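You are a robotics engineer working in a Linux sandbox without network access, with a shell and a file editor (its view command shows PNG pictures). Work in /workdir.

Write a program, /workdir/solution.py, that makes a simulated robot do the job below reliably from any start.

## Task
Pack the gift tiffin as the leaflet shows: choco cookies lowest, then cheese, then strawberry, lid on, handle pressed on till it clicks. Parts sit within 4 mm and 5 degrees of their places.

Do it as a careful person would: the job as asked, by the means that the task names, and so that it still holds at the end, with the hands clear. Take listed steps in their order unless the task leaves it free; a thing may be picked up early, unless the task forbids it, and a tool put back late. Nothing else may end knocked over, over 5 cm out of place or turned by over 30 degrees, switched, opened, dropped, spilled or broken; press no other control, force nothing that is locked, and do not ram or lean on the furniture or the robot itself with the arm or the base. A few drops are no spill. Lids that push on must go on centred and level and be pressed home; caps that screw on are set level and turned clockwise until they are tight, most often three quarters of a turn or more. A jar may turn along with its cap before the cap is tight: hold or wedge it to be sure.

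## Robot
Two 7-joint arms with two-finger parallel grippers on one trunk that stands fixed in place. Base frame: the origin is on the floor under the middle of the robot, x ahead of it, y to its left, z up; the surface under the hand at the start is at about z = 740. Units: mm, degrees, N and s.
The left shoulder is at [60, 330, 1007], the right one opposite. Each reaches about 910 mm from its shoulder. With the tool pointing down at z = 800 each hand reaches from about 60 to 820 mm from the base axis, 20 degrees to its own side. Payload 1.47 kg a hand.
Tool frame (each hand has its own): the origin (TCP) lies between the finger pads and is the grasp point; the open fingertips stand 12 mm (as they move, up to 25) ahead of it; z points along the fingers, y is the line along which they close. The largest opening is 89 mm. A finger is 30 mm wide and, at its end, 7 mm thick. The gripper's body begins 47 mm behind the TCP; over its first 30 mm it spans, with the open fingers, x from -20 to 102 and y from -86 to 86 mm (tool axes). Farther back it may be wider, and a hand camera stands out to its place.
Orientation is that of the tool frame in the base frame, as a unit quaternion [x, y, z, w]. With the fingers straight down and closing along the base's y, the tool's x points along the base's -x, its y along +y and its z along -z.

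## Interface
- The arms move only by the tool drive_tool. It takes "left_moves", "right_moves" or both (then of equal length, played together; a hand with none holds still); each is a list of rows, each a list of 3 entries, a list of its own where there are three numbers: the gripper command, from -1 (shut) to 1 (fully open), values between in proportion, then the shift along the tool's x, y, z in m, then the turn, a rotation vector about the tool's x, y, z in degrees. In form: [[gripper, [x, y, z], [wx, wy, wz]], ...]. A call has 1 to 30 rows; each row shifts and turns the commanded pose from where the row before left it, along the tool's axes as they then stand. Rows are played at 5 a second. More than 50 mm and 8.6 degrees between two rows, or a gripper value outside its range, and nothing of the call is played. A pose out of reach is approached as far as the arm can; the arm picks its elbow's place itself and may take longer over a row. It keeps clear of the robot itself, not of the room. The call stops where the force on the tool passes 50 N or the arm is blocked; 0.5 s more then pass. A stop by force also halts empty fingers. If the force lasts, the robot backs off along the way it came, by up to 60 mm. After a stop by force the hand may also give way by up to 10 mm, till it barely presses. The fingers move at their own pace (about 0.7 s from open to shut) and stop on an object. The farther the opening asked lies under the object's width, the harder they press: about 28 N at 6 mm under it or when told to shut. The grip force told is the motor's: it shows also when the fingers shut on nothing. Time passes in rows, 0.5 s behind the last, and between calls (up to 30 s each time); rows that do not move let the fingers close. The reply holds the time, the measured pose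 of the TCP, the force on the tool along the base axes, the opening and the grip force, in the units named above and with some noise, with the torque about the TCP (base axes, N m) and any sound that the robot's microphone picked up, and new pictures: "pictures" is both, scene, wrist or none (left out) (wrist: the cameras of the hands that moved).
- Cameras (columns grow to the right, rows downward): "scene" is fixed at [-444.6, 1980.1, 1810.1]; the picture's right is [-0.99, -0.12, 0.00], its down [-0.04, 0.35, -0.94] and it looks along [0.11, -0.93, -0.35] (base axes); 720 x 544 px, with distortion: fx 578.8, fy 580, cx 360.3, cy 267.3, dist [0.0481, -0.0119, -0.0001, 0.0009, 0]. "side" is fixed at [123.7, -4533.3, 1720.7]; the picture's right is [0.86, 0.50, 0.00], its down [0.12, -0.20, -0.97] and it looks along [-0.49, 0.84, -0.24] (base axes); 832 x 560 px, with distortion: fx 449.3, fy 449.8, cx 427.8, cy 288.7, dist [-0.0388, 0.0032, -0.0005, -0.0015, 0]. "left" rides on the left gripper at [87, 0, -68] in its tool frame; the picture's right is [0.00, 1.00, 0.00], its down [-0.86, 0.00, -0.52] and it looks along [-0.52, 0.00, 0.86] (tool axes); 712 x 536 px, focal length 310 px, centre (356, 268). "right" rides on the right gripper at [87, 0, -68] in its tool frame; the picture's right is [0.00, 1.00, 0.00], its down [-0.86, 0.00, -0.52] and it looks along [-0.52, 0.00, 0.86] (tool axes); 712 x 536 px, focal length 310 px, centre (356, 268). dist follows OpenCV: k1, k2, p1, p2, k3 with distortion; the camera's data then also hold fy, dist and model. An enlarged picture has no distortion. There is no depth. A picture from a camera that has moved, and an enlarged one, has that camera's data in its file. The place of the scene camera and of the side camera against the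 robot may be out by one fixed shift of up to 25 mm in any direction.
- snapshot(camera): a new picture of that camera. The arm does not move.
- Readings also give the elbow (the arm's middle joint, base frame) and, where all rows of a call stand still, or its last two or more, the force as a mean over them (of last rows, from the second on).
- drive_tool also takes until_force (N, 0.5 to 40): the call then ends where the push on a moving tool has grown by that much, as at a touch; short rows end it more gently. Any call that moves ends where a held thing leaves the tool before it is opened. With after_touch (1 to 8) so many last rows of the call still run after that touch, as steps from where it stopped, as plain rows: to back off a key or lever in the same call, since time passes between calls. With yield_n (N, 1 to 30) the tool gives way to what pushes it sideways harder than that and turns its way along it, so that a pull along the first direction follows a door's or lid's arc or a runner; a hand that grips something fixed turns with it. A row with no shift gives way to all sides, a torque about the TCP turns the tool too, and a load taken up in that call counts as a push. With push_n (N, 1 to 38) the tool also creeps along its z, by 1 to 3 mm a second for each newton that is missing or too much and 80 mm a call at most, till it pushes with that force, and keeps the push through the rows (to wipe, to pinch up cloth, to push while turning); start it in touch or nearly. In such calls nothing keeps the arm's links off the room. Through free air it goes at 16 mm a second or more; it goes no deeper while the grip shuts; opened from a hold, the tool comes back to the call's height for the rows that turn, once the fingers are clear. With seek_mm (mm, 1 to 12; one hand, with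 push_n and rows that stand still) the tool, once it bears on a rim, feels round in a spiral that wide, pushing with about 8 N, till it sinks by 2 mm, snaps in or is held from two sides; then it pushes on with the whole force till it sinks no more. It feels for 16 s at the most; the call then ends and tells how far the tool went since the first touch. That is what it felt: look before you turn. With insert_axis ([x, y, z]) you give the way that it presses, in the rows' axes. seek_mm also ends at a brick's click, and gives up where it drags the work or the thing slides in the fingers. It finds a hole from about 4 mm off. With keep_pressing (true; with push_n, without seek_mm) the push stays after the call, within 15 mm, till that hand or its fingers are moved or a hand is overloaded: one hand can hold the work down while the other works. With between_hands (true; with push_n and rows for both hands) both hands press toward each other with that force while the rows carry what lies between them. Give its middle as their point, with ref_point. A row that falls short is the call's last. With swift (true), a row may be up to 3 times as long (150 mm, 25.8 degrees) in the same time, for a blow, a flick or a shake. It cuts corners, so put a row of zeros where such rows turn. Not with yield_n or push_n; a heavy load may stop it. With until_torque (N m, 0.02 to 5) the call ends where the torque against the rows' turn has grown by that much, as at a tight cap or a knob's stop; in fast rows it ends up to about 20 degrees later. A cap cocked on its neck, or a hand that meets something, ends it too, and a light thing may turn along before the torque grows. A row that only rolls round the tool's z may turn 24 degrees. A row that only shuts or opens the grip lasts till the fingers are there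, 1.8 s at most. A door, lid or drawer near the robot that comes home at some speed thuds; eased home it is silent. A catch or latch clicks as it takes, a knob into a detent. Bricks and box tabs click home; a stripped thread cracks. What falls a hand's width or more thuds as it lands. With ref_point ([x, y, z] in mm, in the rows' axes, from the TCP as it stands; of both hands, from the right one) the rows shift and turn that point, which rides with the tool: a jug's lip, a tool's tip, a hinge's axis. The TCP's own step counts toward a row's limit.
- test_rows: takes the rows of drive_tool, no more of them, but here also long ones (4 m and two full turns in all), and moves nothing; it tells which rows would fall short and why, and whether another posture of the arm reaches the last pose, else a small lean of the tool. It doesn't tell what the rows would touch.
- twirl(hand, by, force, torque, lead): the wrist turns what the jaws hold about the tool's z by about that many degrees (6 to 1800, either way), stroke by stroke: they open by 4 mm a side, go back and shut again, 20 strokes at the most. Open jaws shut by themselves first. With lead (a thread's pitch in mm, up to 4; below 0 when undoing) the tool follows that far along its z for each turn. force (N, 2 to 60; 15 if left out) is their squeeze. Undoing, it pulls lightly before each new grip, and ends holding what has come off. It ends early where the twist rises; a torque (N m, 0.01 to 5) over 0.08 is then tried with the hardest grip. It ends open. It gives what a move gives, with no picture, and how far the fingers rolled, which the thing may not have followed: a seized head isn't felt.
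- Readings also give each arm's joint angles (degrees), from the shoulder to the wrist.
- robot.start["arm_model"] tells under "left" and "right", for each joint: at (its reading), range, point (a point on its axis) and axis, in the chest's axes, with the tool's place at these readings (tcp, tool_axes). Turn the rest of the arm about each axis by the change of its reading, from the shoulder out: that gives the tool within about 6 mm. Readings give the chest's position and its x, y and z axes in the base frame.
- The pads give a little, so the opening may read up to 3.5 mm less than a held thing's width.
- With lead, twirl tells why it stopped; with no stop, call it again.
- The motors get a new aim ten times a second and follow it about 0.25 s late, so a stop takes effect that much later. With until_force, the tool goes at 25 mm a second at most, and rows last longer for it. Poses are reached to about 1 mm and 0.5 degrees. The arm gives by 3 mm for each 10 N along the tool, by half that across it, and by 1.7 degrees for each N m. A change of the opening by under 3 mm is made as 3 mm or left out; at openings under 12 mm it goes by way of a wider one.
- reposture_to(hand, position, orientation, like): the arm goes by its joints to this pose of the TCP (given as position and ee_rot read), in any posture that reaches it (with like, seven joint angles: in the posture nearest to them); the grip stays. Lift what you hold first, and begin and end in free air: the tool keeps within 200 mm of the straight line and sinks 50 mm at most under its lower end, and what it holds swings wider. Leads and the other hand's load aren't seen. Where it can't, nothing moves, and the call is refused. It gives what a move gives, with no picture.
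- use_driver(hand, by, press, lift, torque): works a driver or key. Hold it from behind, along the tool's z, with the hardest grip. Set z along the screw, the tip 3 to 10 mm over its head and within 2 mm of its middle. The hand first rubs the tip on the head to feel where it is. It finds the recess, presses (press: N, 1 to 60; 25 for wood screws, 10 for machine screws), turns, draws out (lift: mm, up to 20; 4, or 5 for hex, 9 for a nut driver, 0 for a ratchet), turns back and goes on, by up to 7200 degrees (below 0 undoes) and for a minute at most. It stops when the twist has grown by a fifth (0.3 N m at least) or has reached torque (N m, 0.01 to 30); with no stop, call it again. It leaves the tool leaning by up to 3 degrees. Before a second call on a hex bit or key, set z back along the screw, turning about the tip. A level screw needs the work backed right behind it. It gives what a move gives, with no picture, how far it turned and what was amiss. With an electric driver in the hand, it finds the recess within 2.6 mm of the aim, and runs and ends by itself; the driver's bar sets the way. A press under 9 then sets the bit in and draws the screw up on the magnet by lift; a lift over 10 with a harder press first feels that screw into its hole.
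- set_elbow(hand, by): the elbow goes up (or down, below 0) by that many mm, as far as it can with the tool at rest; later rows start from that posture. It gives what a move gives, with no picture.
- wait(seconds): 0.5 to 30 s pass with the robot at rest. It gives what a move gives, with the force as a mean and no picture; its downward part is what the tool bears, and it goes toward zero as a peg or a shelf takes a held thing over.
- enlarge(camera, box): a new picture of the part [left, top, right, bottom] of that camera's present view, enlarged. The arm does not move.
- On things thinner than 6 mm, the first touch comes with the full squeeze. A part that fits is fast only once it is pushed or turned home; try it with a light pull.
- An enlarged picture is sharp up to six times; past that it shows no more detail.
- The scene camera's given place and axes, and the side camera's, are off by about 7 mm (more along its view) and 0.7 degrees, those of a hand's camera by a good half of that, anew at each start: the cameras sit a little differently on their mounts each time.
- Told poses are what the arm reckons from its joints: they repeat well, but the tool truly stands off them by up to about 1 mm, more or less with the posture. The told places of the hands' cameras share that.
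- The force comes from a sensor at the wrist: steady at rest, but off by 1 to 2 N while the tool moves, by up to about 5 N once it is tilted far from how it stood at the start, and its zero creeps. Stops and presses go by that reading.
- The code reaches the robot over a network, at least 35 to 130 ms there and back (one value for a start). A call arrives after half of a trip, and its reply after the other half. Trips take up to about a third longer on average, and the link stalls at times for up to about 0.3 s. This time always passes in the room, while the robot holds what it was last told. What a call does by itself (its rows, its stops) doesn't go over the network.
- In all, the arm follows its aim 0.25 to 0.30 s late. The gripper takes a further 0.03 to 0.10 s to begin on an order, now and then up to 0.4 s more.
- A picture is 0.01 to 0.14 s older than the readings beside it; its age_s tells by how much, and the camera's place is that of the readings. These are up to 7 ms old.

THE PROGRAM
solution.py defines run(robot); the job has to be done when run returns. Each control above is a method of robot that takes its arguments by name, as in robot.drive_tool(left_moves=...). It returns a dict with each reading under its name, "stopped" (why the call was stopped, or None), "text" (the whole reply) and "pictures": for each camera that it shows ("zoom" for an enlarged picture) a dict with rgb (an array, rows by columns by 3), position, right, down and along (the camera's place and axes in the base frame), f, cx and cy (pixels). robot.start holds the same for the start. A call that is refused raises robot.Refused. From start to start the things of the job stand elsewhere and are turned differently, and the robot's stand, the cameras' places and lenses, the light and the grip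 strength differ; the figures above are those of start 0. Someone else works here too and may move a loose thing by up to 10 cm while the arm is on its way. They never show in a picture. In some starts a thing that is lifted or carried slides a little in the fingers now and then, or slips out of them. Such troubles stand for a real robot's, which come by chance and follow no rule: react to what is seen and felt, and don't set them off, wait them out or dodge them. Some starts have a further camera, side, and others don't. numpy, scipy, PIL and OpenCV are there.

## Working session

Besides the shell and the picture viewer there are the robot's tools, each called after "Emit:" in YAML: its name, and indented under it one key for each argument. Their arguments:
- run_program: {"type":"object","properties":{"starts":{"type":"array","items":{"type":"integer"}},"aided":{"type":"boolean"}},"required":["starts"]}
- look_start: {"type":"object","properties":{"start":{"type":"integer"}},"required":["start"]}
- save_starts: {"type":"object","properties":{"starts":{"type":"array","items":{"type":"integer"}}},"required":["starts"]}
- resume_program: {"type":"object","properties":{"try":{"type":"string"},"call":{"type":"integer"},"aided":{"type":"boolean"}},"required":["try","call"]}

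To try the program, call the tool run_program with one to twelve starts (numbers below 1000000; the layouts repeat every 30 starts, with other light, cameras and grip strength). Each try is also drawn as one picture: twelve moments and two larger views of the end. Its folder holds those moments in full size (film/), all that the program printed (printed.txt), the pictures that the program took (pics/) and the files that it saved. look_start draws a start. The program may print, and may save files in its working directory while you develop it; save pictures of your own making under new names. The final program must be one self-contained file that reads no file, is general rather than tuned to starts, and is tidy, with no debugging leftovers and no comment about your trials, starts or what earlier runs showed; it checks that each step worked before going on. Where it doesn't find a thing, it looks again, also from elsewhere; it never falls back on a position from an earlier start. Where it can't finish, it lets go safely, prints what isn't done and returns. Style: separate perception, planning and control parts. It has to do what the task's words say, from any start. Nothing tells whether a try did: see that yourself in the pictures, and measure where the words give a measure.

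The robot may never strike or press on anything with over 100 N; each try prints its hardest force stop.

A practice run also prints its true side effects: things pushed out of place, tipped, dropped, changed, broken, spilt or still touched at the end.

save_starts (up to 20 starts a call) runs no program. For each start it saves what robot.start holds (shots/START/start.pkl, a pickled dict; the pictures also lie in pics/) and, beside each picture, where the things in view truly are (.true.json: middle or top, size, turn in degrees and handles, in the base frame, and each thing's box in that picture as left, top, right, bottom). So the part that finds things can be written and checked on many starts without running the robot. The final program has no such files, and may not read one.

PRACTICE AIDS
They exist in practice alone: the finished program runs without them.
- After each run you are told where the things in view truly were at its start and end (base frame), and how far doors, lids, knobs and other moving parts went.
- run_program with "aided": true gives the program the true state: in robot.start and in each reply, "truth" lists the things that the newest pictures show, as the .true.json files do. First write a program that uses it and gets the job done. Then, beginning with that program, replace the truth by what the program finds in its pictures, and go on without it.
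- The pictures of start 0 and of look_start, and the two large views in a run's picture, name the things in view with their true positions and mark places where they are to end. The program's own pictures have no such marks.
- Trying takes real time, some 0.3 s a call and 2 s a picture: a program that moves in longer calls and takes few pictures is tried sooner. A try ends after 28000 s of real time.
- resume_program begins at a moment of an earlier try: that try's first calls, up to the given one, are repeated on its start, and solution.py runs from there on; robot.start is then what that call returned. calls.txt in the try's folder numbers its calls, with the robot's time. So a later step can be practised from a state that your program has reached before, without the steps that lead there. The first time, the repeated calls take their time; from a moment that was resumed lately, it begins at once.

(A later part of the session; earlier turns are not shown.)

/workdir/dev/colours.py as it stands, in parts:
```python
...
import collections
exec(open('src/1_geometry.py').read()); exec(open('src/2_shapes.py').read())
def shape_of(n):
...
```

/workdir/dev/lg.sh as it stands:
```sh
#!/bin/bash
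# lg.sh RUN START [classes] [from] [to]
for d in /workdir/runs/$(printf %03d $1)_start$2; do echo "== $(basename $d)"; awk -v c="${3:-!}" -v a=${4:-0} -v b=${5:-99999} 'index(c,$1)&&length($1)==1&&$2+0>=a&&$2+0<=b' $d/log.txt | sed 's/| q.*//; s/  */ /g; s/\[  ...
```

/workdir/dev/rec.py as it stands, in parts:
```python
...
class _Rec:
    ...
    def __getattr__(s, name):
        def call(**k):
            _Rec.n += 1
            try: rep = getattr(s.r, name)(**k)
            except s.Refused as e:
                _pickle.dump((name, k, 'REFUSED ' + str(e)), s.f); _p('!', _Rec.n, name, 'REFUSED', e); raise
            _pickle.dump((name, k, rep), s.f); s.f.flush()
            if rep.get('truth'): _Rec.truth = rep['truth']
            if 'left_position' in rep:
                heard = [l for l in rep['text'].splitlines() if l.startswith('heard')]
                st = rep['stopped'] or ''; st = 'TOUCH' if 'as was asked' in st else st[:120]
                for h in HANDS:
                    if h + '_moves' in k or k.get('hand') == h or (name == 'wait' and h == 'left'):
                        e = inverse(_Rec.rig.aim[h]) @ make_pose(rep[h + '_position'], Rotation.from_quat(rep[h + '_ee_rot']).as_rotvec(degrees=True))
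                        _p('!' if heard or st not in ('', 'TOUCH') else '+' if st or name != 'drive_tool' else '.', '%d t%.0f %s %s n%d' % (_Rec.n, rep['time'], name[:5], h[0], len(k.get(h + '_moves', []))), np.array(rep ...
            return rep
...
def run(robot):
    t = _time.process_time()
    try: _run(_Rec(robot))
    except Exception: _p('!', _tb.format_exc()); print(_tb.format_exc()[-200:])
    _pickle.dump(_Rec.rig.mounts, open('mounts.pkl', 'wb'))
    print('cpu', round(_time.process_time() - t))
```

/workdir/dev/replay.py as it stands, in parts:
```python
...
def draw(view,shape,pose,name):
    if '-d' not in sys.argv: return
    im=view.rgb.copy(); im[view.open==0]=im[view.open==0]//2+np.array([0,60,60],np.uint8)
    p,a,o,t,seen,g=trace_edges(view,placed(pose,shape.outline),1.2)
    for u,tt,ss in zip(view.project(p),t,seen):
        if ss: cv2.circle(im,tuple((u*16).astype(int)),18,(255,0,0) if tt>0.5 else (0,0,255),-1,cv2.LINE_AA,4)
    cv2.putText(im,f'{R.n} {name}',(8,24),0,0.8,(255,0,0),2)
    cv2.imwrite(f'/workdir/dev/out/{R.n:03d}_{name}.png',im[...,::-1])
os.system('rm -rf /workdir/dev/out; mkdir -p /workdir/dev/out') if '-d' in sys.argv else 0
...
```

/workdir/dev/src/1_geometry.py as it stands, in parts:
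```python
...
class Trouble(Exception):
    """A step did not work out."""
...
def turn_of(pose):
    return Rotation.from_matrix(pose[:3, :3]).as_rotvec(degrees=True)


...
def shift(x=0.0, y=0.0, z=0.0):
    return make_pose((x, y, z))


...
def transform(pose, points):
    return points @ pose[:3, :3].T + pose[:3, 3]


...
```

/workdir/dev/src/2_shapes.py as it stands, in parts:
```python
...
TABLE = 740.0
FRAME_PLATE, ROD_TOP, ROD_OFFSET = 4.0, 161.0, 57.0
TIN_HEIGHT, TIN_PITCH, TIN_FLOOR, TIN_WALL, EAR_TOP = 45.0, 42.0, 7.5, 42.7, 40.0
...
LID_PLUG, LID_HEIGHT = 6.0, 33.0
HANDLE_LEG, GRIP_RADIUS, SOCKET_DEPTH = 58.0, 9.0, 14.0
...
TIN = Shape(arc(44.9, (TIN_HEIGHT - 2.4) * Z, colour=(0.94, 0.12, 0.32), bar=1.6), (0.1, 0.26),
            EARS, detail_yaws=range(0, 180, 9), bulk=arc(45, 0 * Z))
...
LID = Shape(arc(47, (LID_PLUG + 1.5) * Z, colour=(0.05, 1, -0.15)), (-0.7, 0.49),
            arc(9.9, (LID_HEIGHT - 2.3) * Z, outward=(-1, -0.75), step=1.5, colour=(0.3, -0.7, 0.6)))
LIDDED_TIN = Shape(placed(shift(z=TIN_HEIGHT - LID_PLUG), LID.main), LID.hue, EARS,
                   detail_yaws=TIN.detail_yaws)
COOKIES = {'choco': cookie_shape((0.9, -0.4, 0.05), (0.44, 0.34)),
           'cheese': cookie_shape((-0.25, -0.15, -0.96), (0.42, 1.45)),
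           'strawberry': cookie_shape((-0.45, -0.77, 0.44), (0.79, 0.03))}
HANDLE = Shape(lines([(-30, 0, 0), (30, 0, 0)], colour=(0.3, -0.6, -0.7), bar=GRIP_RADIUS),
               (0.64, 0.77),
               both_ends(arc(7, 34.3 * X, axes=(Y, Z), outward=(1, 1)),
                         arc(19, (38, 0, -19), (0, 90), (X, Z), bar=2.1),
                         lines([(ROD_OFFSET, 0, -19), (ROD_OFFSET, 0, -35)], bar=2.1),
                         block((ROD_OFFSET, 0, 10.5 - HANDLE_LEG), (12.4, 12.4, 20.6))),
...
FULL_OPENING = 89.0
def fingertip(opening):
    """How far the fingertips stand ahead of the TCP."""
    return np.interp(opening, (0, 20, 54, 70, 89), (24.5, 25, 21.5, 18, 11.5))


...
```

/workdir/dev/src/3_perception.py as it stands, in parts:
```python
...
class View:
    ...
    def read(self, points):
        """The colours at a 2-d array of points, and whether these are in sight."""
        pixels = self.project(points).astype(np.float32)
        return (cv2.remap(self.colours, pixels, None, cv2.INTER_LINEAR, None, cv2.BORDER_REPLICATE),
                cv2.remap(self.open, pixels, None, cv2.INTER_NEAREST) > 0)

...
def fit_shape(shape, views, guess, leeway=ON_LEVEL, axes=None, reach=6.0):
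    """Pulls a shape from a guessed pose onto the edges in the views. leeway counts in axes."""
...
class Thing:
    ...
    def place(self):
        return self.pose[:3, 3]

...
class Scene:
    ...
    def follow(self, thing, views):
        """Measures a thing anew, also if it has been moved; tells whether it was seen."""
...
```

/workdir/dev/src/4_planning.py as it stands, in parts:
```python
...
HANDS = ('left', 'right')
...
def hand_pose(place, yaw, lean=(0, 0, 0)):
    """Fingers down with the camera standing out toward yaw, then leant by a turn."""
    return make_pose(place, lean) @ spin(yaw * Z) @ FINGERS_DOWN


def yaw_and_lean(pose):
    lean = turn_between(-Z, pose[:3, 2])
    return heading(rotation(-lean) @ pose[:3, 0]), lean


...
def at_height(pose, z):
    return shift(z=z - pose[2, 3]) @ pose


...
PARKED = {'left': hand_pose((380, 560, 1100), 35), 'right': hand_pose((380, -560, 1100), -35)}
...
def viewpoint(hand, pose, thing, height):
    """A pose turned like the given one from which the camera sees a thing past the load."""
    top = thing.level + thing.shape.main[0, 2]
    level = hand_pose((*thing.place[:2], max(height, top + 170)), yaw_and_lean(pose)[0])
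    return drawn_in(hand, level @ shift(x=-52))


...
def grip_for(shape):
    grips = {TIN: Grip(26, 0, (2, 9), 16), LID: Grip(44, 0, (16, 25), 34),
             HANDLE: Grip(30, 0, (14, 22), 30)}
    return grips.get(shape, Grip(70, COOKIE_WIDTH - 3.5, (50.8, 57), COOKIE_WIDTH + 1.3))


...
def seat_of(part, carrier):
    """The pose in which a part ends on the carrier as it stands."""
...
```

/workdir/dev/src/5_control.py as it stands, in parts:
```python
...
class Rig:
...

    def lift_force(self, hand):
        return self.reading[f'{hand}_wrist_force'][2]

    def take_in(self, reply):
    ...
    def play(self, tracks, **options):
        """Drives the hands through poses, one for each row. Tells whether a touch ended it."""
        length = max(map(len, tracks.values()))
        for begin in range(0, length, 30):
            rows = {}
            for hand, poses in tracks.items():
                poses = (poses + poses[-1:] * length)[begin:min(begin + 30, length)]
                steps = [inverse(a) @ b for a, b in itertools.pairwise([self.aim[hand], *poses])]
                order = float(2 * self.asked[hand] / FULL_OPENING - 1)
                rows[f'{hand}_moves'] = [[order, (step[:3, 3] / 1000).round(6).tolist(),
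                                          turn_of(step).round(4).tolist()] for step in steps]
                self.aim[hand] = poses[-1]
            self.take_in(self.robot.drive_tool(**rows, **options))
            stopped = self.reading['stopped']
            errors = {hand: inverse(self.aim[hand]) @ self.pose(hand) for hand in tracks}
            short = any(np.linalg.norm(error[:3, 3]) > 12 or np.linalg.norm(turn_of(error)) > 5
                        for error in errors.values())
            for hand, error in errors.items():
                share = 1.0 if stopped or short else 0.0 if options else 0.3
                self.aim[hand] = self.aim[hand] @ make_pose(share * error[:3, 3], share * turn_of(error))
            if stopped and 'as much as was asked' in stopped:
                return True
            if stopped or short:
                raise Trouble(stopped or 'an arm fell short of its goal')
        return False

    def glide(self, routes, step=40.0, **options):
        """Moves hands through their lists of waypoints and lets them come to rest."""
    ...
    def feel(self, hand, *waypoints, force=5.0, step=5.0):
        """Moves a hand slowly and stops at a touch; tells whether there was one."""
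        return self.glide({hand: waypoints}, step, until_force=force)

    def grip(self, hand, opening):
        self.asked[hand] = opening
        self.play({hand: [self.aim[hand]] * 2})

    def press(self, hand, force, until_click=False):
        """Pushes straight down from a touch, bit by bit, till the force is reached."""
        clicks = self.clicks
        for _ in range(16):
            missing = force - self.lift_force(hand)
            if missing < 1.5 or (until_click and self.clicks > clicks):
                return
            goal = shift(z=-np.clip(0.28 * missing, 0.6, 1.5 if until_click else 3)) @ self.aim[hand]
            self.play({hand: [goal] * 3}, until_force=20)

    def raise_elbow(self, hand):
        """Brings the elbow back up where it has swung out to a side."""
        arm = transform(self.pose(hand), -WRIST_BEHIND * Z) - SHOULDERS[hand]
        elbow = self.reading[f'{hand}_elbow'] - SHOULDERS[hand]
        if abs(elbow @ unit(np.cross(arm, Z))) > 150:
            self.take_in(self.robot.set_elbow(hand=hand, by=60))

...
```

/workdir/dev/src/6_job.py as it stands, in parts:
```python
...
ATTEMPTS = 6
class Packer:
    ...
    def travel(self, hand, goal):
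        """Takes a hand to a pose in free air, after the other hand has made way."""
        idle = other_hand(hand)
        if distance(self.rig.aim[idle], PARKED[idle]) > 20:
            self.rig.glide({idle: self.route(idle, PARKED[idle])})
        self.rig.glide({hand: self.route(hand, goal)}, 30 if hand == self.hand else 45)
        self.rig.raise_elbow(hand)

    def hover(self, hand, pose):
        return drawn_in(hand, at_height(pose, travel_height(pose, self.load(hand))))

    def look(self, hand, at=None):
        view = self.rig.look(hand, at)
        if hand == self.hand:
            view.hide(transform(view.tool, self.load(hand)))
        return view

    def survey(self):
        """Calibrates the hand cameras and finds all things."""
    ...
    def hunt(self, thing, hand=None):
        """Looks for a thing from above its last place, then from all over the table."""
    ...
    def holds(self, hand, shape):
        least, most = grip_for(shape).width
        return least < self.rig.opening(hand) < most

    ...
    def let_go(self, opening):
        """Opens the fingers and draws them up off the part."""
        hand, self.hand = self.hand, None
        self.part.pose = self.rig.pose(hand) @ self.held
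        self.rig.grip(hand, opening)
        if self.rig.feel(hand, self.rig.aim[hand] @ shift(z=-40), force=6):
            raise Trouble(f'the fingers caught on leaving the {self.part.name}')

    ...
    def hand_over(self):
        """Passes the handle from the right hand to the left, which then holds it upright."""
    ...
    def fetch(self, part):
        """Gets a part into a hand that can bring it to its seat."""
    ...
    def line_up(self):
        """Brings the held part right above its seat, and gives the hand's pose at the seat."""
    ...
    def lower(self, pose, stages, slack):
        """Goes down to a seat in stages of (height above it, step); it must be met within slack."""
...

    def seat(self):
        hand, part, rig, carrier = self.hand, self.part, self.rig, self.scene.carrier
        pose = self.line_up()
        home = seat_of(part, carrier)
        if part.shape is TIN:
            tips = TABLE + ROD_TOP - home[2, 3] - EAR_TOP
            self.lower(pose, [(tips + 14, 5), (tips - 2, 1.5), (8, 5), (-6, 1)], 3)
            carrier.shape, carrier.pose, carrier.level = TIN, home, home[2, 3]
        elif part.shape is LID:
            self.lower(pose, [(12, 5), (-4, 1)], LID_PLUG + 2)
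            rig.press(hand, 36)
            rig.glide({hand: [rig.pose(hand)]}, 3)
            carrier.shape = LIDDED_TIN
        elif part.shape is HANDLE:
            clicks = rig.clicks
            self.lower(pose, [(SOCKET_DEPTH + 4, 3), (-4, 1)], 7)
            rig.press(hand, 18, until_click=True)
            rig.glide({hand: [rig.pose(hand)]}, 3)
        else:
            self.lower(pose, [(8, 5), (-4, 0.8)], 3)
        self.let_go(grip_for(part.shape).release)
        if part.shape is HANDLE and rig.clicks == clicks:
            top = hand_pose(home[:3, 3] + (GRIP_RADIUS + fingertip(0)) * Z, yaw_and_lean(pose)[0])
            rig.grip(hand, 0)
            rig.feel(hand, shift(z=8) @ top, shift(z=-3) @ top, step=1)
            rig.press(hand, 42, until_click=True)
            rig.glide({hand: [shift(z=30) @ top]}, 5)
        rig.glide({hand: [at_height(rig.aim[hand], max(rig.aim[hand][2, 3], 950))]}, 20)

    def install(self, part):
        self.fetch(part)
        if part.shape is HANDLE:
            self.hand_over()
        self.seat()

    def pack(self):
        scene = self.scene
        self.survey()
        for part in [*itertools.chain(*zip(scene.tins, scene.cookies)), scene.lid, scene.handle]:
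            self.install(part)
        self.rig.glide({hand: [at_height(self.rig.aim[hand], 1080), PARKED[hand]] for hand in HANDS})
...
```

```bash
cd /workdir/dev; cat > ed.py <<'E'
def sub(f,a,b):
    f='/workdir/dev/'+({'1':'src/1_geometry.py','2':'src/2_shapes.py','3':'src/3_perception.py','4':'src/4_planning.py','5':'src/5_control.py','6':'src/6_job.py'}.get(f,f))
    s=open(f).read(); assert s.count(a)==1,(f,a,s.count(a)); open(f,'w').write(s.replace(a,b))
def between(f,a,b,new):
    f='/workdir/dev/'+({'1':'src/1_geometry.py','2':'src/2_shapes.py','3':'src/3_perception.py','4':'src/4_planning.py','5':'src/5_control.py','6':'src/6_job.py'}.get(f,f))
    s=open(f).read(); assert s.count(a)==1,(f,a,s.count(a)); i=s.index(a); j=s.index(b,i+1) if b else len(s); open(f,'w').write(s[:i]+new+s[j:])
E
python - <<'E'
from ed import *
sub('5',"""            short = any(np.linalg.norm(error[:3, 3]) > 12 or np.linalg.norm(turn_of(error)) > 5
                        for error in errors.values())
""","""            short = any(np.linalg.norm(error[:3, 3]) > 12 + 0.5 * self.force(hand)[2]
                        or np.linalg.norm(turn_of(error)) > 5 for hand, error in errors.items())
""")
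sub('5',"""    def lift_force(self, hand):
        return self.reading[f'{hand}_wrist_force'][2]
""","""    def force(self, hand):
        return np.array(self.reading[f'{hand}_wrist_force'])
""")
between('5',"    def press(","    def raise_elbow",'''    def press(self, hand, force):
        """Pushes down from a touch, bit by bit, up to a force or a click, and eases off again."""
        clicks = self.clicks
        for _ in range(20):
            sideways, missing = self.force(hand)[:2], force - self.force(hand)[2]
            if missing < 1.5 or self.clicks > clicks:
                break
            goal = shift(*0.2 * sideways, -np.clip(0.35 * missing, 0.6, 2)) @ self.aim[hand]
            self.play({hand: [goal] * 3}, until_force=20)
        self.glide({hand: [self.pose(hand)]}, 3)

''')
between('6',"    def seat(self):",None,'''    def seat(self):
        hand, part, rig = self.hand, self.part, self.rig
        pose = self.line_up()
        if part.shape is TIN:
            tips = TABLE + ROD_TOP - seat_of(part, self.scene.carrier)[2, 3] - EAR_TOP
            self.lower(pose, [(tips + 14, 5), (tips - 2, 1.5), (8, 5), (-6, 1)], 3)
        elif part.shape is LID:
            self.lower(pose, [(12, 5), (-4, 1)], LID_PLUG + 2)
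            rig.press(hand, 38)
        elif part.shape is HANDLE:
            rig.clicks = 0
            self.lower(pose, [(SOCKET_DEPTH + 4, 3), (-4, 1)], 7)
            rig.press(hand, 18)
        else:
            self.lower(pose, [(8, 5), (-4, 0.8)], 3)
        self.let_go(grip_for(part.shape).release)
        if part.shape is HANDLE and not rig.clicks:
            top = hand_pose(part.place + (GRIP_RADIUS + fingertip(0)) * Z, yaw_and_lean(pose)[0])
            rig.grip(hand, 0)
            rig.feel(hand, shift(z=8) @ top, shift(z=-6) @ top, step=1)
            rig.press(hand, 43)
            rig.glide({hand: [shift(z=30) @ top]}, 5)
        return hand

    def inspect(self, hand, part):
        """Tells whether a part sits in its seat."""
        rig, carrier = self.rig, self.scene.carrier
        home = seat_of(part, carrier)
        rig.glide({hand: [self.hover(hand, rig.aim[hand])]}, 20)
        rig.asked[hand] = FULL_OPENING
        self.travel(hand, viewpoint(hand, rig.aim[hand], Thing('', part.shape, home, home[2, 3]), 985))
        view = self.look(hand, transform(home, part.shape.points * (1.4, 1.4, 1)))
        fit = fit_shape(part.shape, [view], home, np.array([5, 5, 2, 2, 2, 5]))
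        if part.shape in COOKIES.values():
            self.scene.follow(carrier, [view])
        if part.shape is TIN:
            carrier.shape, carrier.pose, carrier.level = TIN, home, home[2, 3]
        elif part.shape is LID:
            carrier.shape = LIDDED_TIN
        return True

    def recover(self, part):
        """Draws the hands up out of the work after a mishap."""
        rig = self.rig
        if self.hand and not self.holds(self.hand, part.shape):
            part.pose, self.hand = rig.pose(self.hand) @ self.held, None
            self.scene.on_table.append(part)
            self.lost = True
        for hand in HANDS:
            if hand != self.hand and rig.asked[hand] < grip_for(part.shape).release:
                rig.grip(hand, grip_for(part.shape).release)
            clear = self.hover(hand, rig.aim[hand])
            if clear[2, 3] > rig.aim[hand][2, 3] + 5:
                rig.glide({hand: [clear]}, 10)

    def install(self, part):
        self.lost = False
        for _ in range(ATTEMPTS):
            try:
                if self.lost:
                    self.hunt(part, 'left' if part.place[1] > -100 else 'right')
                    self.lost = False
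                if self.hand is None:
                    self.fetch(part)
                if part.shape is HANDLE and self.hand == 'right':
                    self.hand_over()
                if self.inspect(self.seat(), part):
                    return
            except Trouble:
                self.recover(part)
        raise Trouble(f'the {part.name} could not be put in place')

    def pack(self):
        scene = self.scene
        self.survey()
        for part in [*itertools.chain(*zip(scene.tins, scene.cookies)), scene.lid, scene.handle]:
            self.install(part)
        self.rig.glide({hand: [at_height(self.rig.aim[hand], 1080), PARKED[hand]] for hand in HANDS})


def run(robot):
    Packer(robot).pack()
''')
sub('rec.py',"st = 'TOUCH' if 'as was asked' in st else st[:120]","st = 'TOUCH' if 'as was asked' in st else 'LEFT-TOOL' if 'left the tool' in st else st[:120]")
sub('rec.py',"print(_tb.format_exc()[-200:])","print(_tb.format_exc().splitlines()[-1][-90:])")
E
./build.sh rec.py
```

```text
1355 /workdir/solution.py
```

Emit:
run_program:
  starts: [30,31,32,33,34,35,36,37]
  aided: true

```text
start 30: the program ran to its end; ended at 516 s after 252 calls; force stops 0; side effects: none; picture: runs/012_start30/film.png
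truly, at the start (base frame, mm): tiffin carrier frame middle [353.0, 150.0, 820.0], turned -178.0 degrees; enamel tin middle [490.0, 246.0, 762.0], turned 93.0 degrees; choco cookie stack middle [374.0, -258.0, 754.0], turned -168.0 degrees; enamel tin middle [558.0, 488.0, 762.0], turned 46.0 degrees; cheese cookie stack middle [367.0, -171.0, 754.0], turned 161.0 degrees; enamel tin middle [337.0, 336.0, 762.0], turned 41.0 degrees; strawberry cookie stack middle [561.0, -25.0, 754.0], turned -60.0 degrees; enamel lid middle [500.0, 93.0, 756.0], turned -177.0 degrees; carrying handle middle [508.0, -225.0, 756.0], turned -173.0 degrees; handle rest middle [541.0, -181.0, 752.0], turned -106.0 degrees; tiffin leaflet middle [759.0, 240.0, 873.0], turned -90.0 degrees
truly, at the end (base frame, mm): tiffin carrier frame middle [357.0, 150.0, 820.0], turned -179.0 degrees; enamel tin middle [358.0, 150.0, 767.0], turned -179.0 degrees; choco cookie stack middle [357.0, 151.0, 766.0], turned -113.0 degrees; enamel tin middle [358.0, 149.0, 851.0], turned 1.0 degrees; cheese cookie stack middle [357.0, 148.0, 808.0], turned -177.0 degrees; enamel tin middle [357.0, 149.0, 809.0], turned 1.0 degrees; strawberry cookie stack middle [357.0, 149.0, 850.0], turned -30.0 degrees; enamel lid middle [359.0, 147.0, 884.0], turned -178.0 degrees; carrying handle middle [369.0, 142.0, 908.0], turned -177.0 degrees
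cpu 34

start 31: the program ran to its end; ended at 585 s after 239 calls; force stops 0; side effects: none; picture: runs/012_start31/film.png
truly, at the start (base frame, mm): tiffin carrier frame middle [436.0, 354.0, 820.0], turned 24.0 degrees; enamel tin middle [288.0, 139.0, 762.0], turned 45.0 degrees; choco cookie stack middle [545.0, 97.0, 754.0], turned 30.0 degrees; enamel tin middle [430.0, 544.0, 762.0], turned -64.0 degrees; cheese cookie stack middle [390.0, -72.0, 754.0], turned 65.0 degrees; enamel tin middle [247.0, 486.0, 762.0], turned -146.0 degrees; strawberry cookie stack middle [580.0, -80.0, 754.0], turned -25.0 degrees; enamel lid middle [441.0, 82.0, 756.0], turned 87.0 degrees; carrying handle middle [255.0, -120.0, 748.0], turned 40.0 degrees; handle rest middle [470.0, -100.0, 752.0], turned -90.0 degrees; tiffin leaflet middle [731.0, 280.0, 873.0], turned -86.0 degrees
truly, at the end (base frame, mm): tiffin carrier frame middle [438.0, 352.0, 820.0], turned 24.0 degrees; enamel tin middle [438.0, 351.0, 809.0], turned 24.0 degrees; choco cookie stack middle [436.0, 350.0, 766.0], turned 48.0 degrees; enamel tin middle [439.0, 351.0, 767.0], turned -156.0 degrees; cheese cookie stack middle [437.0, 351.0, 808.0], turned 47.0 degrees; enamel tin middle [439.0, 352.0, 851.0], turned -156.0 degrees; strawberry cookie stack middle [439.0, 351.0, 850.0], turned 17.0 degrees; enamel lid middle [440.0, 351.0, 884.0], turned 119.0 degrees; carrying handle middle [285.0, 71.0, 748.0], turned -9.0 degrees; handle rest middle [470.0, -100.0, 752.0], turned -90.0 degrees
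<run_path>.Trouble: the handle could not be put in place
cpu 37

start 32: the program ran to its end; ended at 560 s after 263 calls; force stops 0; side effects: tiffin handle is still touched; picture: runs/012_start32/film.png
truly, at the start (base frame, mm): tiffin carrier frame middle [330.0, 136.0, 820.0], turned 144.0 degrees; enamel tin middle [288.0, 320.0, 762.0], turned -57.0 degrees; choco cookie stack middle [331.0, -155.0, 754.0], turned 14.0 degrees; enamel tin middle [545.0, 323.0, 762.0], turned 85.0 degrees; cheese cookie stack middle [269.0, -250.0, 754.0], turned -39.0 degrees; enamel tin middle [554.0, 469.0, 762.0], turned 9.0 degrees; strawberry cookie stack middle [254.0, -51.0, 754.0], turned -65.0 degrees; enamel lid middle [362.0, -49.0, 756.0], turned 76.0 degrees; carrying handle middle [472.0, -314.0, 756.0], turned 10.0 degrees; handle rest middle [484.0, -220.0, 752.0], turned -76.0 degrees; tiffin leaflet middle [657.0, 11.0, 873.0], turned -91.0 degrees
truly, at the end (base frame, mm): tiffin carrier frame middle [335.0, 133.0, 820.0], turned 143.0 degrees; enamel tin middle [336.0, 132.0, 851.0], turned -37.0 degrees; choco cookie stack middle [337.0, 131.0, 766.0], turned 20.0 degrees; enamel tin middle [336.0, 132.0, 809.0], turned -37.0 degrees; cheese cookie stack middle [338.0, 131.0, 808.0], turned 28.0 degrees; enamel tin middle [336.0, 132.0, 767.0], turned -37.0 degrees; strawberry cookie stack middle [335.0, 132.0, 850.0], turned -71.0 degrees; enamel lid middle [337.0, 131.0, 884.0], turned 90.0 degrees; carrying handle middle [337.0, 131.0, 972.0], turned 143.0 degrees; tiffin leaflet middle [657.0, 11.0, 873.0], turned -91.0 degrees
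<run_path>.Trouble: the handle could not be put in place
cpu 37

start 33: the program ran to its end; ended at 518 s after 250 calls; force stops 0; side effects: tiffin choco broken; picture: runs/012_start33/film.png
truly, at the start (base frame, mm): tiffin carrier frame middle [463.0, 148.0, 820.0], turned -90.0 degrees; enamel tin middle [301.0, 222.0, 762.0], turned 104.0 degrees; choco cookie stack middle [290.0, 17.0, 754.0], turned -56.0 degrees; enamel tin middle [327.0, 412.0, 762.0], turned -4.0 degrees; cheese cookie stack middle [362.0, -146.0, 754.0], turned -114.0 degrees; enamel tin middle [512.0, 503.0, 762.0], turned 46.0 degrees; strawberry cookie stack middle [236.0, -117.0, 754.0], turned -38.0 degrees; enamel lid middle [503.0, -29.0, 756.0], turned 40.0 degrees; carrying handle middle [575.0, -215.0, 748.0], turned -112.0 degrees; handle rest middle [470.0, -200.0, 752.0], turned -90.0 degrees; tiffin leaflet middle [726.0, 121.0, 873.0], turned -82.0 degrees
truly, at the end (base frame, mm): tiffin carrier frame middle [464.0, 149.0, 820.0], turned -88.0 degrees; enamel tin middle [465.0, 148.0, 851.0], turned 92.0 degrees; choco cookie stack middle [-8801.0, 1497.0, -59986.0], turned -77.0 degrees; enamel tin middle [465.0, 148.0, 767.0], turned -88.0 degrees; cheese cookie stack middle [465.0, 147.0, 808.0], turned -115.0 degrees; enamel tin middle [465.0, 148.0, 809.0], turned -88.0 degrees; strawberry cookie stack middle [466.0, 146.0, 850.0], turned -41.0 degrees; enamel lid middle [466.0, 147.0, 884.0], turned 36.0 degrees; carrying handle middle [472.0, 137.0, 908.0], turned 90.0 degrees
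cpu 32

start 34: the program ran to its end; ended at 256 s after 116 calls; force stops 0; side effects: tiffin tin1 is still touched; picture: runs/012_start34/film.png
truly, at the start (base frame, mm): tiffin carrier frame middle [592.0, 434.0, 820.0], turned -108.0 degrees; enamel tin middle [464.0, 196.0, 762.0], turned -79.0 degrees; choco cookie stack middle [451.0, -34.0, 754.0], turned 1.0 degrees; enamel tin middle [377.0, 434.0, 762.0], turned 135.0 degrees; cheese cookie stack middle [370.0, -200.0, 754.0], turned 171.0 degrees; enamel tin middle [457.0, 597.0, 762.0], turned 171.0 degrees; strawberry cookie stack middle [356.0, -48.0, 754.0], turned 162.0 degrees; enamel lid middle [561.0, 17.0, 756.0], turned 39.0 degrees; carrying handle middle [659.0, -226.0, 759.0], turned -163.0 degrees; handle rest middle [632.0, -243.0, 752.0], turned -60.0 degrees
truly, at the end (base frame, mm): tiffin carrier frame middle [596.0, 436.0, 820.0], turned -107.0 degrees; enamel tin middle [600.0, 438.0, 964.0], turned 72.0 degrees; choco cookie stack middle [597.0, 436.0, 766.0], turned 66.0 degrees; enamel tin middle [597.0, 436.0, 767.0], turned -107.0 degrees; cheese cookie stack middle [370.0, -200.0, 754.0], turned 171.0 degrees; enamel tin middle [457.0, 597.0, 762.0], turned 171.0 degrees; strawberry cookie stack middle [356.0, -48.0, 754.0], turned 162.0 degrees; enamel lid middle [561.0, 17.0, 756.0], turned 39.0 degrees; carrying handle middle [659.0, -226.0, 759.0], turned -163.0 degrees; tiffin leaflet middle [805.0, 113.0, 873.0], turned -79.0 degrees
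<run_path>.Trouble: the tin could not be put in place
cpu 29

start 35: the program ran to its end; ended at 572 s after 278 calls; force stops 0; side effects: tiffin handle is still touched; picture: runs/012_start35/film.png
truly, at the start (base frame, mm): tiffin carrier frame middle [454.0, 219.0, 820.0], turned -28.0 degrees; enamel tin middle [279.0, 409.0, 762.0], turned -173.0 degrees; choco cookie stack middle [304.0, 218.0, 754.0], turned 8.0 degrees; enamel tin middle [577.0, 415.0, 762.0], turned -179.0 degrees; cheese cookie stack middle [337.0, -236.0, 754.0], turned 108.0 degrees; enamel tin middle [316.0, 572.0, 762.0], turned 64.0 degrees; strawberry cookie stack middle [256.0, 62.0, 754.0], turned 65.0 degrees; enamel lid middle [439.0, 72.0, 756.0], turned -10.0 degrees; carrying handle middle [446.0, -128.0, 759.0], turned 2.0 degrees; handle rest middle [478.0, -170.0, 752.0], turned -89.0 degrees; tiffin leaflet middle [697.0, 107.0, 873.0], turned -98.0 degrees
truly, at the end (base frame, mm): tiffin carrier frame middle [458.0, 213.0, 820.0], turned -28.0 degrees; enamel tin middle [460.0, 213.0, 809.0], turned 152.0 degrees; choco cookie stack middle [458.0, 213.0, 766.0], turned 22.0 degrees; enamel tin middle [459.0, 213.0, 767.0], turned 152.0 degrees; cheese cookie stack middle [460.0, 214.0, 808.0], turned 106.0 degrees; enamel tin middle [459.0, 213.0, 851.0], turned -28.0 degrees; strawberry cookie stack middle [458.0, 214.0, 850.0], turned 100.0 degrees; enamel lid middle [460.0, 213.0, 884.0], turned 4.0 degrees; carrying handle middle [459.0, 213.0, 969.0], turned 152.0 degrees; tiffin leaflet middle [697.0, 107.0, 873.0], turned -98.0 degrees
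<run_path>.Trouble: the handle could not be put in place
cpu 36

start 36: the program ran to its end; ended at 569 s after 268 calls; force stops 0; side effects: none; picture: runs/012_start36/film.png
truly, at the start (base frame, mm): tiffin carrier frame middle [488.0, 104.0, 820.0], turned -93.0 degrees; enamel tin middle [339.0, 246.0, 762.0], turned -99.0 degrees; choco cookie stack middle [372.0, 107.0, 754.0], turned -172.0 degrees; enamel tin middle [607.0, 408.0, 762.0], turned -125.0 degrees; cheese cookie stack middle [345.0, -130.0, 754.0], turned -132.0 degrees; enamel tin middle [434.0, 549.0, 762.0], turned 129.0 degrees; strawberry cookie stack middle [517.0, 260.0, 754.0], turned -87.0 degrees; enamel lid middle [349.0, -9.0, 756.0], turned 8.0 degrees; carrying handle middle [464.0, -108.0, 748.0], turned 1.0 degrees; handle rest middle [570.0, -200.0, 752.0], turned -90.0 degrees
truly, at the end (base frame, mm): tiffin carrier frame middle [489.0, 103.0, 820.0], turned -94.0 degrees; enamel tin middle [490.0, 102.0, 851.0], turned -94.0 degrees; choco cookie stack middle [490.0, 101.0, 766.0], turned 125.0 degrees; enamel tin middle [489.0, 102.0, 767.0], turned 86.0 degrees; cheese cookie stack middle [490.0, 102.0, 808.0], turned 168.0 degrees; enamel tin middle [490.0, 102.0, 809.0], turned 86.0 degrees; strawberry cookie stack middle [490.0, 102.0, 850.0], turned 160.0 degrees; enamel lid middle [490.0, 102.0, 884.0], turned 5.0 degrees; carrying handle middle [489.0, 103.0, 921.0], turned 86.0 degrees
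cpu 36

start 37: the program ran to its end; ended at 573 s after 268 calls; force stops 0; side effects: none; picture: runs/012_start37/film.png
truly, at the start (base frame, mm): tiffin carrier frame middle [448.0, 10.0, 820.0], turned 91.0 degrees; enamel tin middle [352.0, 271.0, 762.0], turned 130.0 degrees; choco cookie stack middle [317.0, -85.0, 754.0], turned -118.0 degrees; enamel tin middle [539.0, 170.0, 762.0], turned -159.0 degrees; cheese cookie stack middle [403.0, -246.0, 754.0], turned -131.0 degrees; enamel tin middle [413.0, 500.0, 762.0], turned -118.0 degrees; strawberry cookie stack middle [564.0, 33.0, 754.0], turned -24.0 degrees; enamel lid middle [298.0, 96.0, 756.0], turned -134.0 degrees; carrying handle middle [537.0, -319.0, 760.0], turned -83.0 degrees; handle rest middle [532.0, -229.0, 752.0], turned -123.0 degrees; tiffin leaflet middle [766.0, 113.0, 873.0], turned -96.0 degrees
truly, at the end (base frame, mm): tiffin carrier frame middle [450.0, 9.0, 820.0], turned 91.0 degrees; enamel tin middle [450.0, 8.0, 767.0], turned 91.0 degrees; choco cookie stack middle [452.0, 6.0, 766.0], turned -121.0 degrees; enamel tin middle [450.0, 8.0, 851.0], turned 91.0 degrees; cheese cookie stack middle [450.0, 9.0, 808.0], turned -115.0 degrees; enamel tin middle [450.0, 8.0, 809.0], turned 91.0 degrees; strawberry cookie stack middle [450.0, 7.0, 850.0], turned -111.0 degrees; enamel lid middle [451.0, 8.0, 884.0], turned -121.0 degrees; carrying handle middle [629.0, 129.0, 748.0], turned -102.0 degrees
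cpu 34
```

```bash
cd /workdir/dev; ./lg.sh 12 '*' '!' | cut -c1-150
```

```text
== 012_start30
! 90 held cheese 0.94 0.91 vis 0.40 hue 0.14 slid [-1.5 -0.1 2.6] [-1.1 -1.4 0.4] ERR [-1. 0.2 -1.7] yaw 0.0 tilt 1.9/0
! 200 held carrying 0.97 0.60 vis 0.23 hue 0.49 slid [-10.7 1. 9.1] [4.8 -3.6 1.5] ERR [-10.5 0.8 -9.2] yaw -1.4 tilt 18.5/14
! 205 held carrying 0.88 0.65 vis 0.20 hue 0.24 slid [1. 0. 3.3] [1.1 -6. 0.] ERR [-13.3 -1.8 -10.7] yaw -4.1 tilt 5.6/5
== 012_start31
! 188 held carrying 0.91 0.87 vis 0.53 hue 0.16 slid [-0.5 0.3 2.7] [1.2 -1.7 2.3] ERR [-0.6 1.1 1.4] yaw -0.8 tilt 87.5/88
! 188 lay_down right
! 204 t464 drive r n29 [335.7 27.8 1015.1] e [-72.4 42.7 -40.6] 113.9 F [-0.3 0.5 0.4] w 0.0 20.2 LEFT-TOOL heard: thud 
! 204 TROUBLE stopped in row 13 (right hand): the held thing left the tool; the commanded pose is now the measured one
! 204 recover handle
! 205 hunt handle left
! 208 locate handle True hunt [285.2 95.9 738.4] moved 273 ERR [-3.2 0.7 -8.9] yaw 0.8 tilt 91.7/88
! 214 TROUBLE the fingers did not get down around the handle
! 214 recover handle
! 220 TROUBLE the fingers did not get down around the handle
! 220 recover handle
! 226 TROUBLE the fingers did not get down around the handle
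! 226 recover handle
! 232 TROUBLE the fingers did not get down around the handle
! 232 recover handle
! 238 TROUBLE the fingers did not get down around the handle
! 238 recover handle
! 239 TROUBLE the handle could not be put in place
! Traceback (most recent call last):
== 012_start32
! 69 held enamel tin 0.85 0.95 vis 0.63 hue 0.05 slid [1.1 0.5 -2.7] [0.7 -0.4 0.9] ERR [0.1 -0.7 2.1] yaw -0.1 tilt 0.9/0
! 189 lay_down right
! 215 held carrying 0.95 0.70 vis 0.25 hue 0.49 slid [-1.5 0.1 2.9] [0.2 1.7 -1.2] ERR [0.3 -1.5 -2.3] yaw 1.6 tilt 1.8/1
! 222 TROUBLE the handle stopped 12 mm above the seat
! 222 recover handle
! 230 TROUBLE the handle stopped 12 mm above the seat
! 230 recover handle
! 238 TROUBLE the handle stopped 12 mm above the seat
! 238 recover handle
! 246 TROUBLE the handle stopped 13 mm above the seat
! 246 recover handle
! 254 TROUBLE the handle stopped 14 mm above the seat
! 254 recover handle
! 262 TROUBLE the handle stopped 11 mm above the seat
! 262 recover handle
! 263 TROUBLE the handle could not be put in place
! Traceback (most recent call last):
== 012_start33
! 51 held choco 0.97 0.92 vis 0.40 hue 0.17 slid [-3.2 -0.8 3.5] [2.6 -2.8 -0.1] ERR [-0.5 0.4 -1.5] yaw 0.0 tilt 3.8/4
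! 59 t139 drive l n6 [444.3 194.5 984.4] e [0. -0.2 -0.6] 0.3 F [0. -0.4 0.2] w 88.7 0.1 heard: crash 
! 90 held cheese 0.93 0.95 vis 0.40 hue 0.18 slid [0.4 -0.1 2.5] [0.6 0.8 1.8] ERR [-0.3 0.1 -1.3] yaw 0.0 tilt 1.1/0
! 132 held strawberry 0.96 0.90 vis 0.38 hue 0.10 slid [-1.2 0.4 3.6] [-3.3 -3.7 1.8] ERR [-1.5 1.8 -3.2] yaw 0.0 tilt 4.9/0
! 204 held carrying 0.93 0.63 vis 0.25 hue 0.40 slid [-5.9 -0.7 4.7] [-3.4 0.3 1.5] ERR [-2.7 6.1 -5.9] yaw 0.6 tilt 3.3/4
== 012_start34
! 29 held enamel tin 0.74 0.94 vis 0.65 hue 0.09 slid [-0.9 -1.6 2.6] [0.5 0.5 0.2] ERR [-2.3 -0.8 -2.] yaw -0.1 tilt 0.8/1
! 41 locate choco cookies True follow [451.6 -34.1 740.] moved 1 ERR [0.6 -0.1 -0.] yaw 0.0 tilt 0.0/0
! 72 held enamel tin 0.76 0.95 vis 0.64 hue 0.09 slid [-1.1 -1.8 2.9] [0.6 0.6 0.2] ERR [-2.4 -1.1 -1.7] yaw 0.1 tilt 0.8/0
! 75 TROUBLE the tin stopped 81 mm above the seat
! 75 recover tin
! 83 TROUBLE the tin stopped 83 mm above the seat
! 83 recover tin
! 91 TROUBLE the tin stopped 82 mm above the seat
! 91 recover tin
! 99 TROUBLE the tin stopped 82 mm above the seat
! 99 recover tin
! 107 TROUBLE the tin stopped 83 mm above the seat
! 107 recover tin
! 115 TROUBLE the tin stopped 82 mm above the seat
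! 115 recover tin
! 116 TROUBLE the tin could not be put in place
! Traceback (most recent call last):
== 012_start35
! 25 held enamel tin 0.73 0.97 vis 0.64 hue 0.06 slid [-1.5 -3.3 0.8] [0.2 -1.1 -0.1] ERR [-2.4 1.6 -0.1] yaw -0.9 tilt 1.1/0
! 32 TROUBLE the tin stopped 124 mm above the seat
! 32 recover tin
! 80 held enamel tin 0.74 0.98 vis 0.63 hue 0.06 slid [-1.5 -2.6 3.] [0.9 -1.2 -0.1] ERR [-0.9 3.8 -1.4] yaw -0.1 tilt 1.6/1
! 102 held cheese 0.87 0.93 vis 0.38 hue 0.14 slid [-0.1 -0.2 0.6] [3.6 -1. 1.] ERR [-0.7 0.3 0.6] yaw 0.0 tilt 3.7/3
! 125 TROUBLE the tin stopped 45 mm above the seat
! 125 recover tin
! 205 lay_down right
! 238 TROUBLE the handle stopped 14 mm above the seat
! 238 recover handle
! 246 TROUBLE the handle stopped 15 mm above the seat
! 246 recover handle
! 254 TROUBLE the handle stopped 16 mm above the seat
! 254 recover handle
! 262 TROUBLE the handle stopped 16 mm above the seat
! 262 recover handle
! 270 TROUBLE the handle stopped 14 mm above the seat
! 270 recover handle
! 275 held carrying 0.84 0.70 vis 0.30 hue 0.49 slid [3. -0.3 -2.2] [2.7 -5.8 0.6] ERR [-0.6 -0.5 1.6] yaw 1.0 tilt 6.3/3
! 277 TROUBLE the handle stopped 20 mm above the seat
! 277 recover handle
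! 278 TROUBLE the handle could not be put in place
! Traceback (most recent call last):
== 012_start36
! 47 held choco 0.44 0.93 vis 0.40 hue 0.08 slid [-0.1 0.2 2.4] [-1.7 4. 1.5] ERR [-0. -0.4 -1.6] yaw 0.0 tilt 4.3/0
! 47 lay_down left
! 54 TROUBLE the choco cookies had to be taken anew
! 54 recover choco cookies
! 63 held choco 0.95 0.85 vis 0.40 hue 0.05 slid [-2.6 -0.1 4.] [0.2 -1.9 0.] ERR [-1.9 0.3 -1.3] yaw 0.0 tilt 2.0/0
! 210 held carrying 0.99 0.84 vis 0.33 hue 0.29 slid [1. -0.7 -0.5] [-2.2 -3.8 0.3] ERR [0.3 -1.5 3.] yaw 1.4 tilt 44.8/44
! 222 held carrying 0.86 0.68 vis 0.28 hue 0.26 slid [-1.7 -0.6 4.6] [-0.8 2.1 -0.2] ERR [-1. 1.2 -1.] yaw 1.9 tilt 2.4/1
! 225 TROUBLE the handle stopped 12 mm above the seat
! 225 recover handle
! 233 TROUBLE the handle stopped 11 mm above the seat
! 233 recover handle
! 241 TROUBLE the handle stopped 11 mm above the seat
! 241 recover handle
! 249 TROUBLE the handle stopped 16 mm above the seat
! 249 recover handle
! 261 t555 drive l n3 [490.1 111.7 961.2] e [0.5 -0.4 6.2] 0.3 F [-1.4 2.3 10.7] w 17.6 27.7 heard: snap 
== 012_start37
! 68 held enamel tin 0.86 0.94 vis 0.64 hue 0.04 slid [0.6 0.4 -2.9] [0.7 -0.4 0.5] ERR [-0.2 -0.6 1.2] yaw -0.4 tilt 1.1/0
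! 86 locate cheese cookies False follow
! 89 locate cheese cookies True refresh [327.8 -249.6 740.] moved 75 ERR [-0.2 -0.6 -0.] yaw 0.0 tilt 0.0/0
! 210 held carrying 0.93 0.62 vis 0.20 hue 0.53 slid [-5.1 1.6 11.9] [-0.3 -11.8 -0.] ERR [-10.6 -1.9 -9.4] yaw -0.4 tilt 11.8/2
! 214 held carrying 0.99 0.65 vis 0.23 hue 0.53 slid [-4.4 -1.6 0.2] [-3.9 2.6 -1.3] ERR [-2.9 10.5 -12.6] yaw 0.3 tilt 5.0/11
! 239 t520 drive l n11 [447.5 -6.7 982.1] e [0. 0.5 -0.7] 0.1 F [0.2 0. 0.3] w 30.4 0.1 heard: thud 
```

```bash
cd /workdir/dev; for s in 30 31 32 33 35 36 37; do echo "== $s"; awk '/pick .* lid/{f=1} /pick .* handle/{f=0} f' ../runs/012_start$s/log.txt | awk '/TOUCH/{g=1} g' | sed 's/| q.*//; s/  */ /g; s/\[ /[/g; s/ \]/]/g; s/ t[0-9]* drive//' | awk 'NR==1||NR==2||NR==4||NR==6||/fit|n[4-9]/' | cut -c1-120 | head -7; done
```

```text
== 30
+ 160 l n18 [357.9 148.2 911.3] e [0.9 -0. 4.9] 0.3 F [0.5 -0.2 0.9] w 20.7 27.8 TOUCH 
. 161 l n3 [358.1 148.1 911.2] e [0.1 -0.1 1.9] 0.0 F [-0.8 0.7 4.5] w 20.7 28.3 
. 163 l n3 [358.2 148.2 911.1] e [0.4 -0.1 5.8] 0.2 F [-2.1 1.1 12.3] w 20.7 27.9 
. 165 l n3 [358.4 148.2 910.6] e [2. -0.7 9.3] 0.5 F [-3.5 2.8 19.7] w 20.7 27.3 
. 177 l n4 [356.7 148.2 984.4] e [-0.7 -0.2 -0.6] 0.2 F [0.4 -0.2 0.3] w 33.9 0.0 
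. 178 l n6 [312.8 175.9 1043.3] e [-0.6 -0.5 -1.2] 0.5 F [0.6 -0.2 0.1] w 88.5 0.0 
+ 179 fit inspect lid 0.99 0.93 vis 1.00 hue 0.08 moved [0.3 -1.8 0.] ERR [0.5 -0.3 -0.5] yaw 0.0 tilt 0.3/0
== 31
+ 160 l n18 [437.5 350.7 909.4] e [0.8 0.1 4.6] 0.2 F [-0.2 0.2 -0.1] w 20.5 28.1 TOUCH 
. 161 l n3 [437.5 350.6 909.3] e [0. -0.1 1.9] 0.2 F [0.2 0.5 3.1] w 20.5 28.7 
. 163 l n3 [438.1 350.4 909.] e [1.1 -0.5 5.6] 0.4 F [-1.4 0.4 10.] w 20.5 28.6 
. 165 l n3 [438.1 350.6 909.] e [2.1 -0.4 9.6] 0.6 F [-3. -1.1 16.7] w 20.5 27.7 
. 177 l n4 [435.3 350.5 984.8] e [-0.4 -0.2 -0.2] 0.1 F [-0.2 0.2 -0.4] w 34.4 0.0 
. 178 l n6 [384.4 349.3 1044.2] e [-0.9 0. -0.3] 0.2 F [-0.2 -0.2 -0.6] w 88.7 0.0 
+ 179 fit inspect lid 0.99 0.95 vis 1.00 hue 0.03 moved [2. -0.7 -0.1] ERR [-0.8 -0.7 -0.6] yaw 0.0 tilt 0.2/0
== 32
+ 160 l n18 [336.4 131.2 910.6] e [0.5 -0.2 5.3] 0.2 F [0.5 -0.1 1.1] w 20.9 28.1 TOUCH 
. 161 l n3 [336.4 131.2 910.5] e [-0.1 0. 1.9] 0.0 F [-1. 1.2 4.8] w 20.9 27.8 
. 163 l n3 [336.5 131.2 910.4] e [0.8 -0.8 5.8] 0.3 F [-2.1 1.6 11.9] w 20.9 28.0 
. 165 l n3 [336.5 131.2 910.3] e [2. -1.7 9.7] 0.6 F [-3. 2. 18.4] w 20.9 28.7 
. 178 l n4 [334.8 132.6 984.4] e [-0.1 0.5 -0.6] 0.2 F [0. 0. 0.4] w 34.3 0.1 
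. 179 l n6 [294.1 162.1 1043.9] e [0. -0.1 -0.6] 0.1 F [0.1 0. 0.2] w 88.8 0.1 
+ 180 fit inspect lid 0.98 0.86 vis 1.00 hue 0.08 moved [1.2 -0.8 0.2] ERR [0.1 -0.2 -0.3] yaw 0.0 tilt 0.5/0
== 33
+ 159 l n18 [462.5 145.4 909.8] e [0.7 -0.3 4.2] 0.2 F [-0.3 0.2 0.6] w 20.9 27.3 TOUCH 
. 160 l n3 [462.5 145.6 909.6] e [0.1 0.2 1.8] 0.2 F [-0.5 -1. 3.4] w 20.9 28.4 
. 162 l n3 [463. 145.2 909.6] e [1. -0.2 5.8] 0.3 F [-1.9 0.7 10.1] w 20.9 27.7 
. 164 l n3 [463.1 145.2 909.5] e [1.9 -0.7 9.7] 0.7 F [-1.9 0.5 16.3] w 20.9 27.4 
. 177 l n4 [462.5 146.5 984.4] e [0.1 0.3 -0.6] 0.2 F [0.1 0. 0.1] w 34.4 0.1 
. 178 l n6 [425.3 183.3 1044.3] e [-0.7 -0.2 -0.2] 0.2 F [-0.2 -0.4 0.] w 88.7 0.1 
+ 179 fit inspect lid 0.98 0.92 vis 1.00 hue 0.11 moved [2.1 0. -0.4] ERR [-0. -0. -0.9] yaw 0.0 tilt 0.3/0
== 35
+ 176 l n18 [458.8 213.6 910.7] e [0.8 -0.7 5.8] 0.2 F [0. -0.5 0.3] w 20.8 28.6 TOUCH 
. 177 l n3 [458.7 213.4 910.7] e [-0.1 -0.1 2.] 0.2 F [0.3 0.6 3.2] w 20.8 27.3 
. 179 l n3 [459.2 213.3 910.7] e [0.5 -0.4 6.] 0.3 F [-2.4 0.4 10.2] w 20.8 28.1 
. 181 l n3 [459.4 213.5 910.4] e [2. -0.5 9.7] 0.6 F [-3.5 0.7 16.8] w 20.8 27.9 
. 194 l n4 [457.6 213.5 984.8] e [-0.8 0.1 -0.2] 0.1 F [0.1 -0.3 0.3] w 34.5 0.1 
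. 195 l n6 [408.4 229.2 1044.1] e [-0.2 0.4 -0.4] 0.2 F [-0.2 -0.5 0.3] w 88.8 0.1 
+ 196 fit inspect lid 0.99 0.93 vis 1.00 hue 0.04 moved [1. -1.2 1.3] ERR [-0.6 -0.2 0.8] yaw 0.0 tilt 0.2/0
== 36
+ 175 l n18 [489. 102.7 911.] e [0.8 -0.5 5.1] 0.1 F [1.3 0. 0.4] w 20.9 27.7 TOUCH 
. 176 l n3 [489.3 102.6 910.9] e [0. -0.1 1.9] 0.0 F [0.4 0.7 3.6] w 20.9 28.1 
. 178 l n3 [489.7 102.4 910.9] e [0.5 -0.7 5.9] 0.4 F [-0.8 1. 9.6] w 20.9 27.7 
. 180 l n3 [489.9 102.5 910.8] e [1.3 -1.1 9.8] 0.6 F [-1.8 0.9 15.7] w 20.9 28.1 
. 194 l n4 [487.9 103.5 985.4] e [-0.8 0.2 0.4] 0.1 F [1.1 0. -0.2] w 34.4 0.1 
. 195 l n6 [455.9 144.1 1044.7] e [0.1 0.2 0.2] 0.2 F [1.3 0.2 0.] w 88.8 0.0 
+ 196 fit inspect lid 0.98 0.96 vis 1.00 hue 0.05 moved [1. -0.4 0.6] ERR [-0.9 0.7 0.1] yaw 0.0 tilt 0.1/0
== 37
+ 166 l n18 [450. 6.6 910.6] e [0.1 -0.8 5.] 0.2 F [0.2 0.2 0.6] w 20.9 27.8 TOUCH 
. 167 l n3 [450. 6.7 910.6] e [-0. 0.1 2.] 0.3 F [-0.4 -0.2 3.7] w 20.9 28.1 
. 169 l n3 [450. 6.6 910.5] e [0.5 -0.5 5.9] 0.3 F [-1.3 1.8 10.1] w 20.9 28.2 
. 171 l n3 [450. 6.6 910.5] e [1.2 -1.4 9.9] 0.5 F [-1.4 1.6 16.] w 20.9 28.0 
. 186 l n4 [450. 7.8 984.3] e [0.6 0.1 -0.7] 0.1 F [0.4 0.3 0.4] w 33.8 0.1 
. 187 l n6 [413.7 45.8 1044.1] e [-0.4 0.5 -0.4] 0.1 F [0.5 0.5 0.3] w 88.9 0.1 
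+ 188 fit inspect lid 0.98 0.95 vis 1.00 hue 0.05 moved [0.8 -0.6 0.5] ERR [-0.4 -0.2 0.] yaw 0.0 tilt 0.1/0
```

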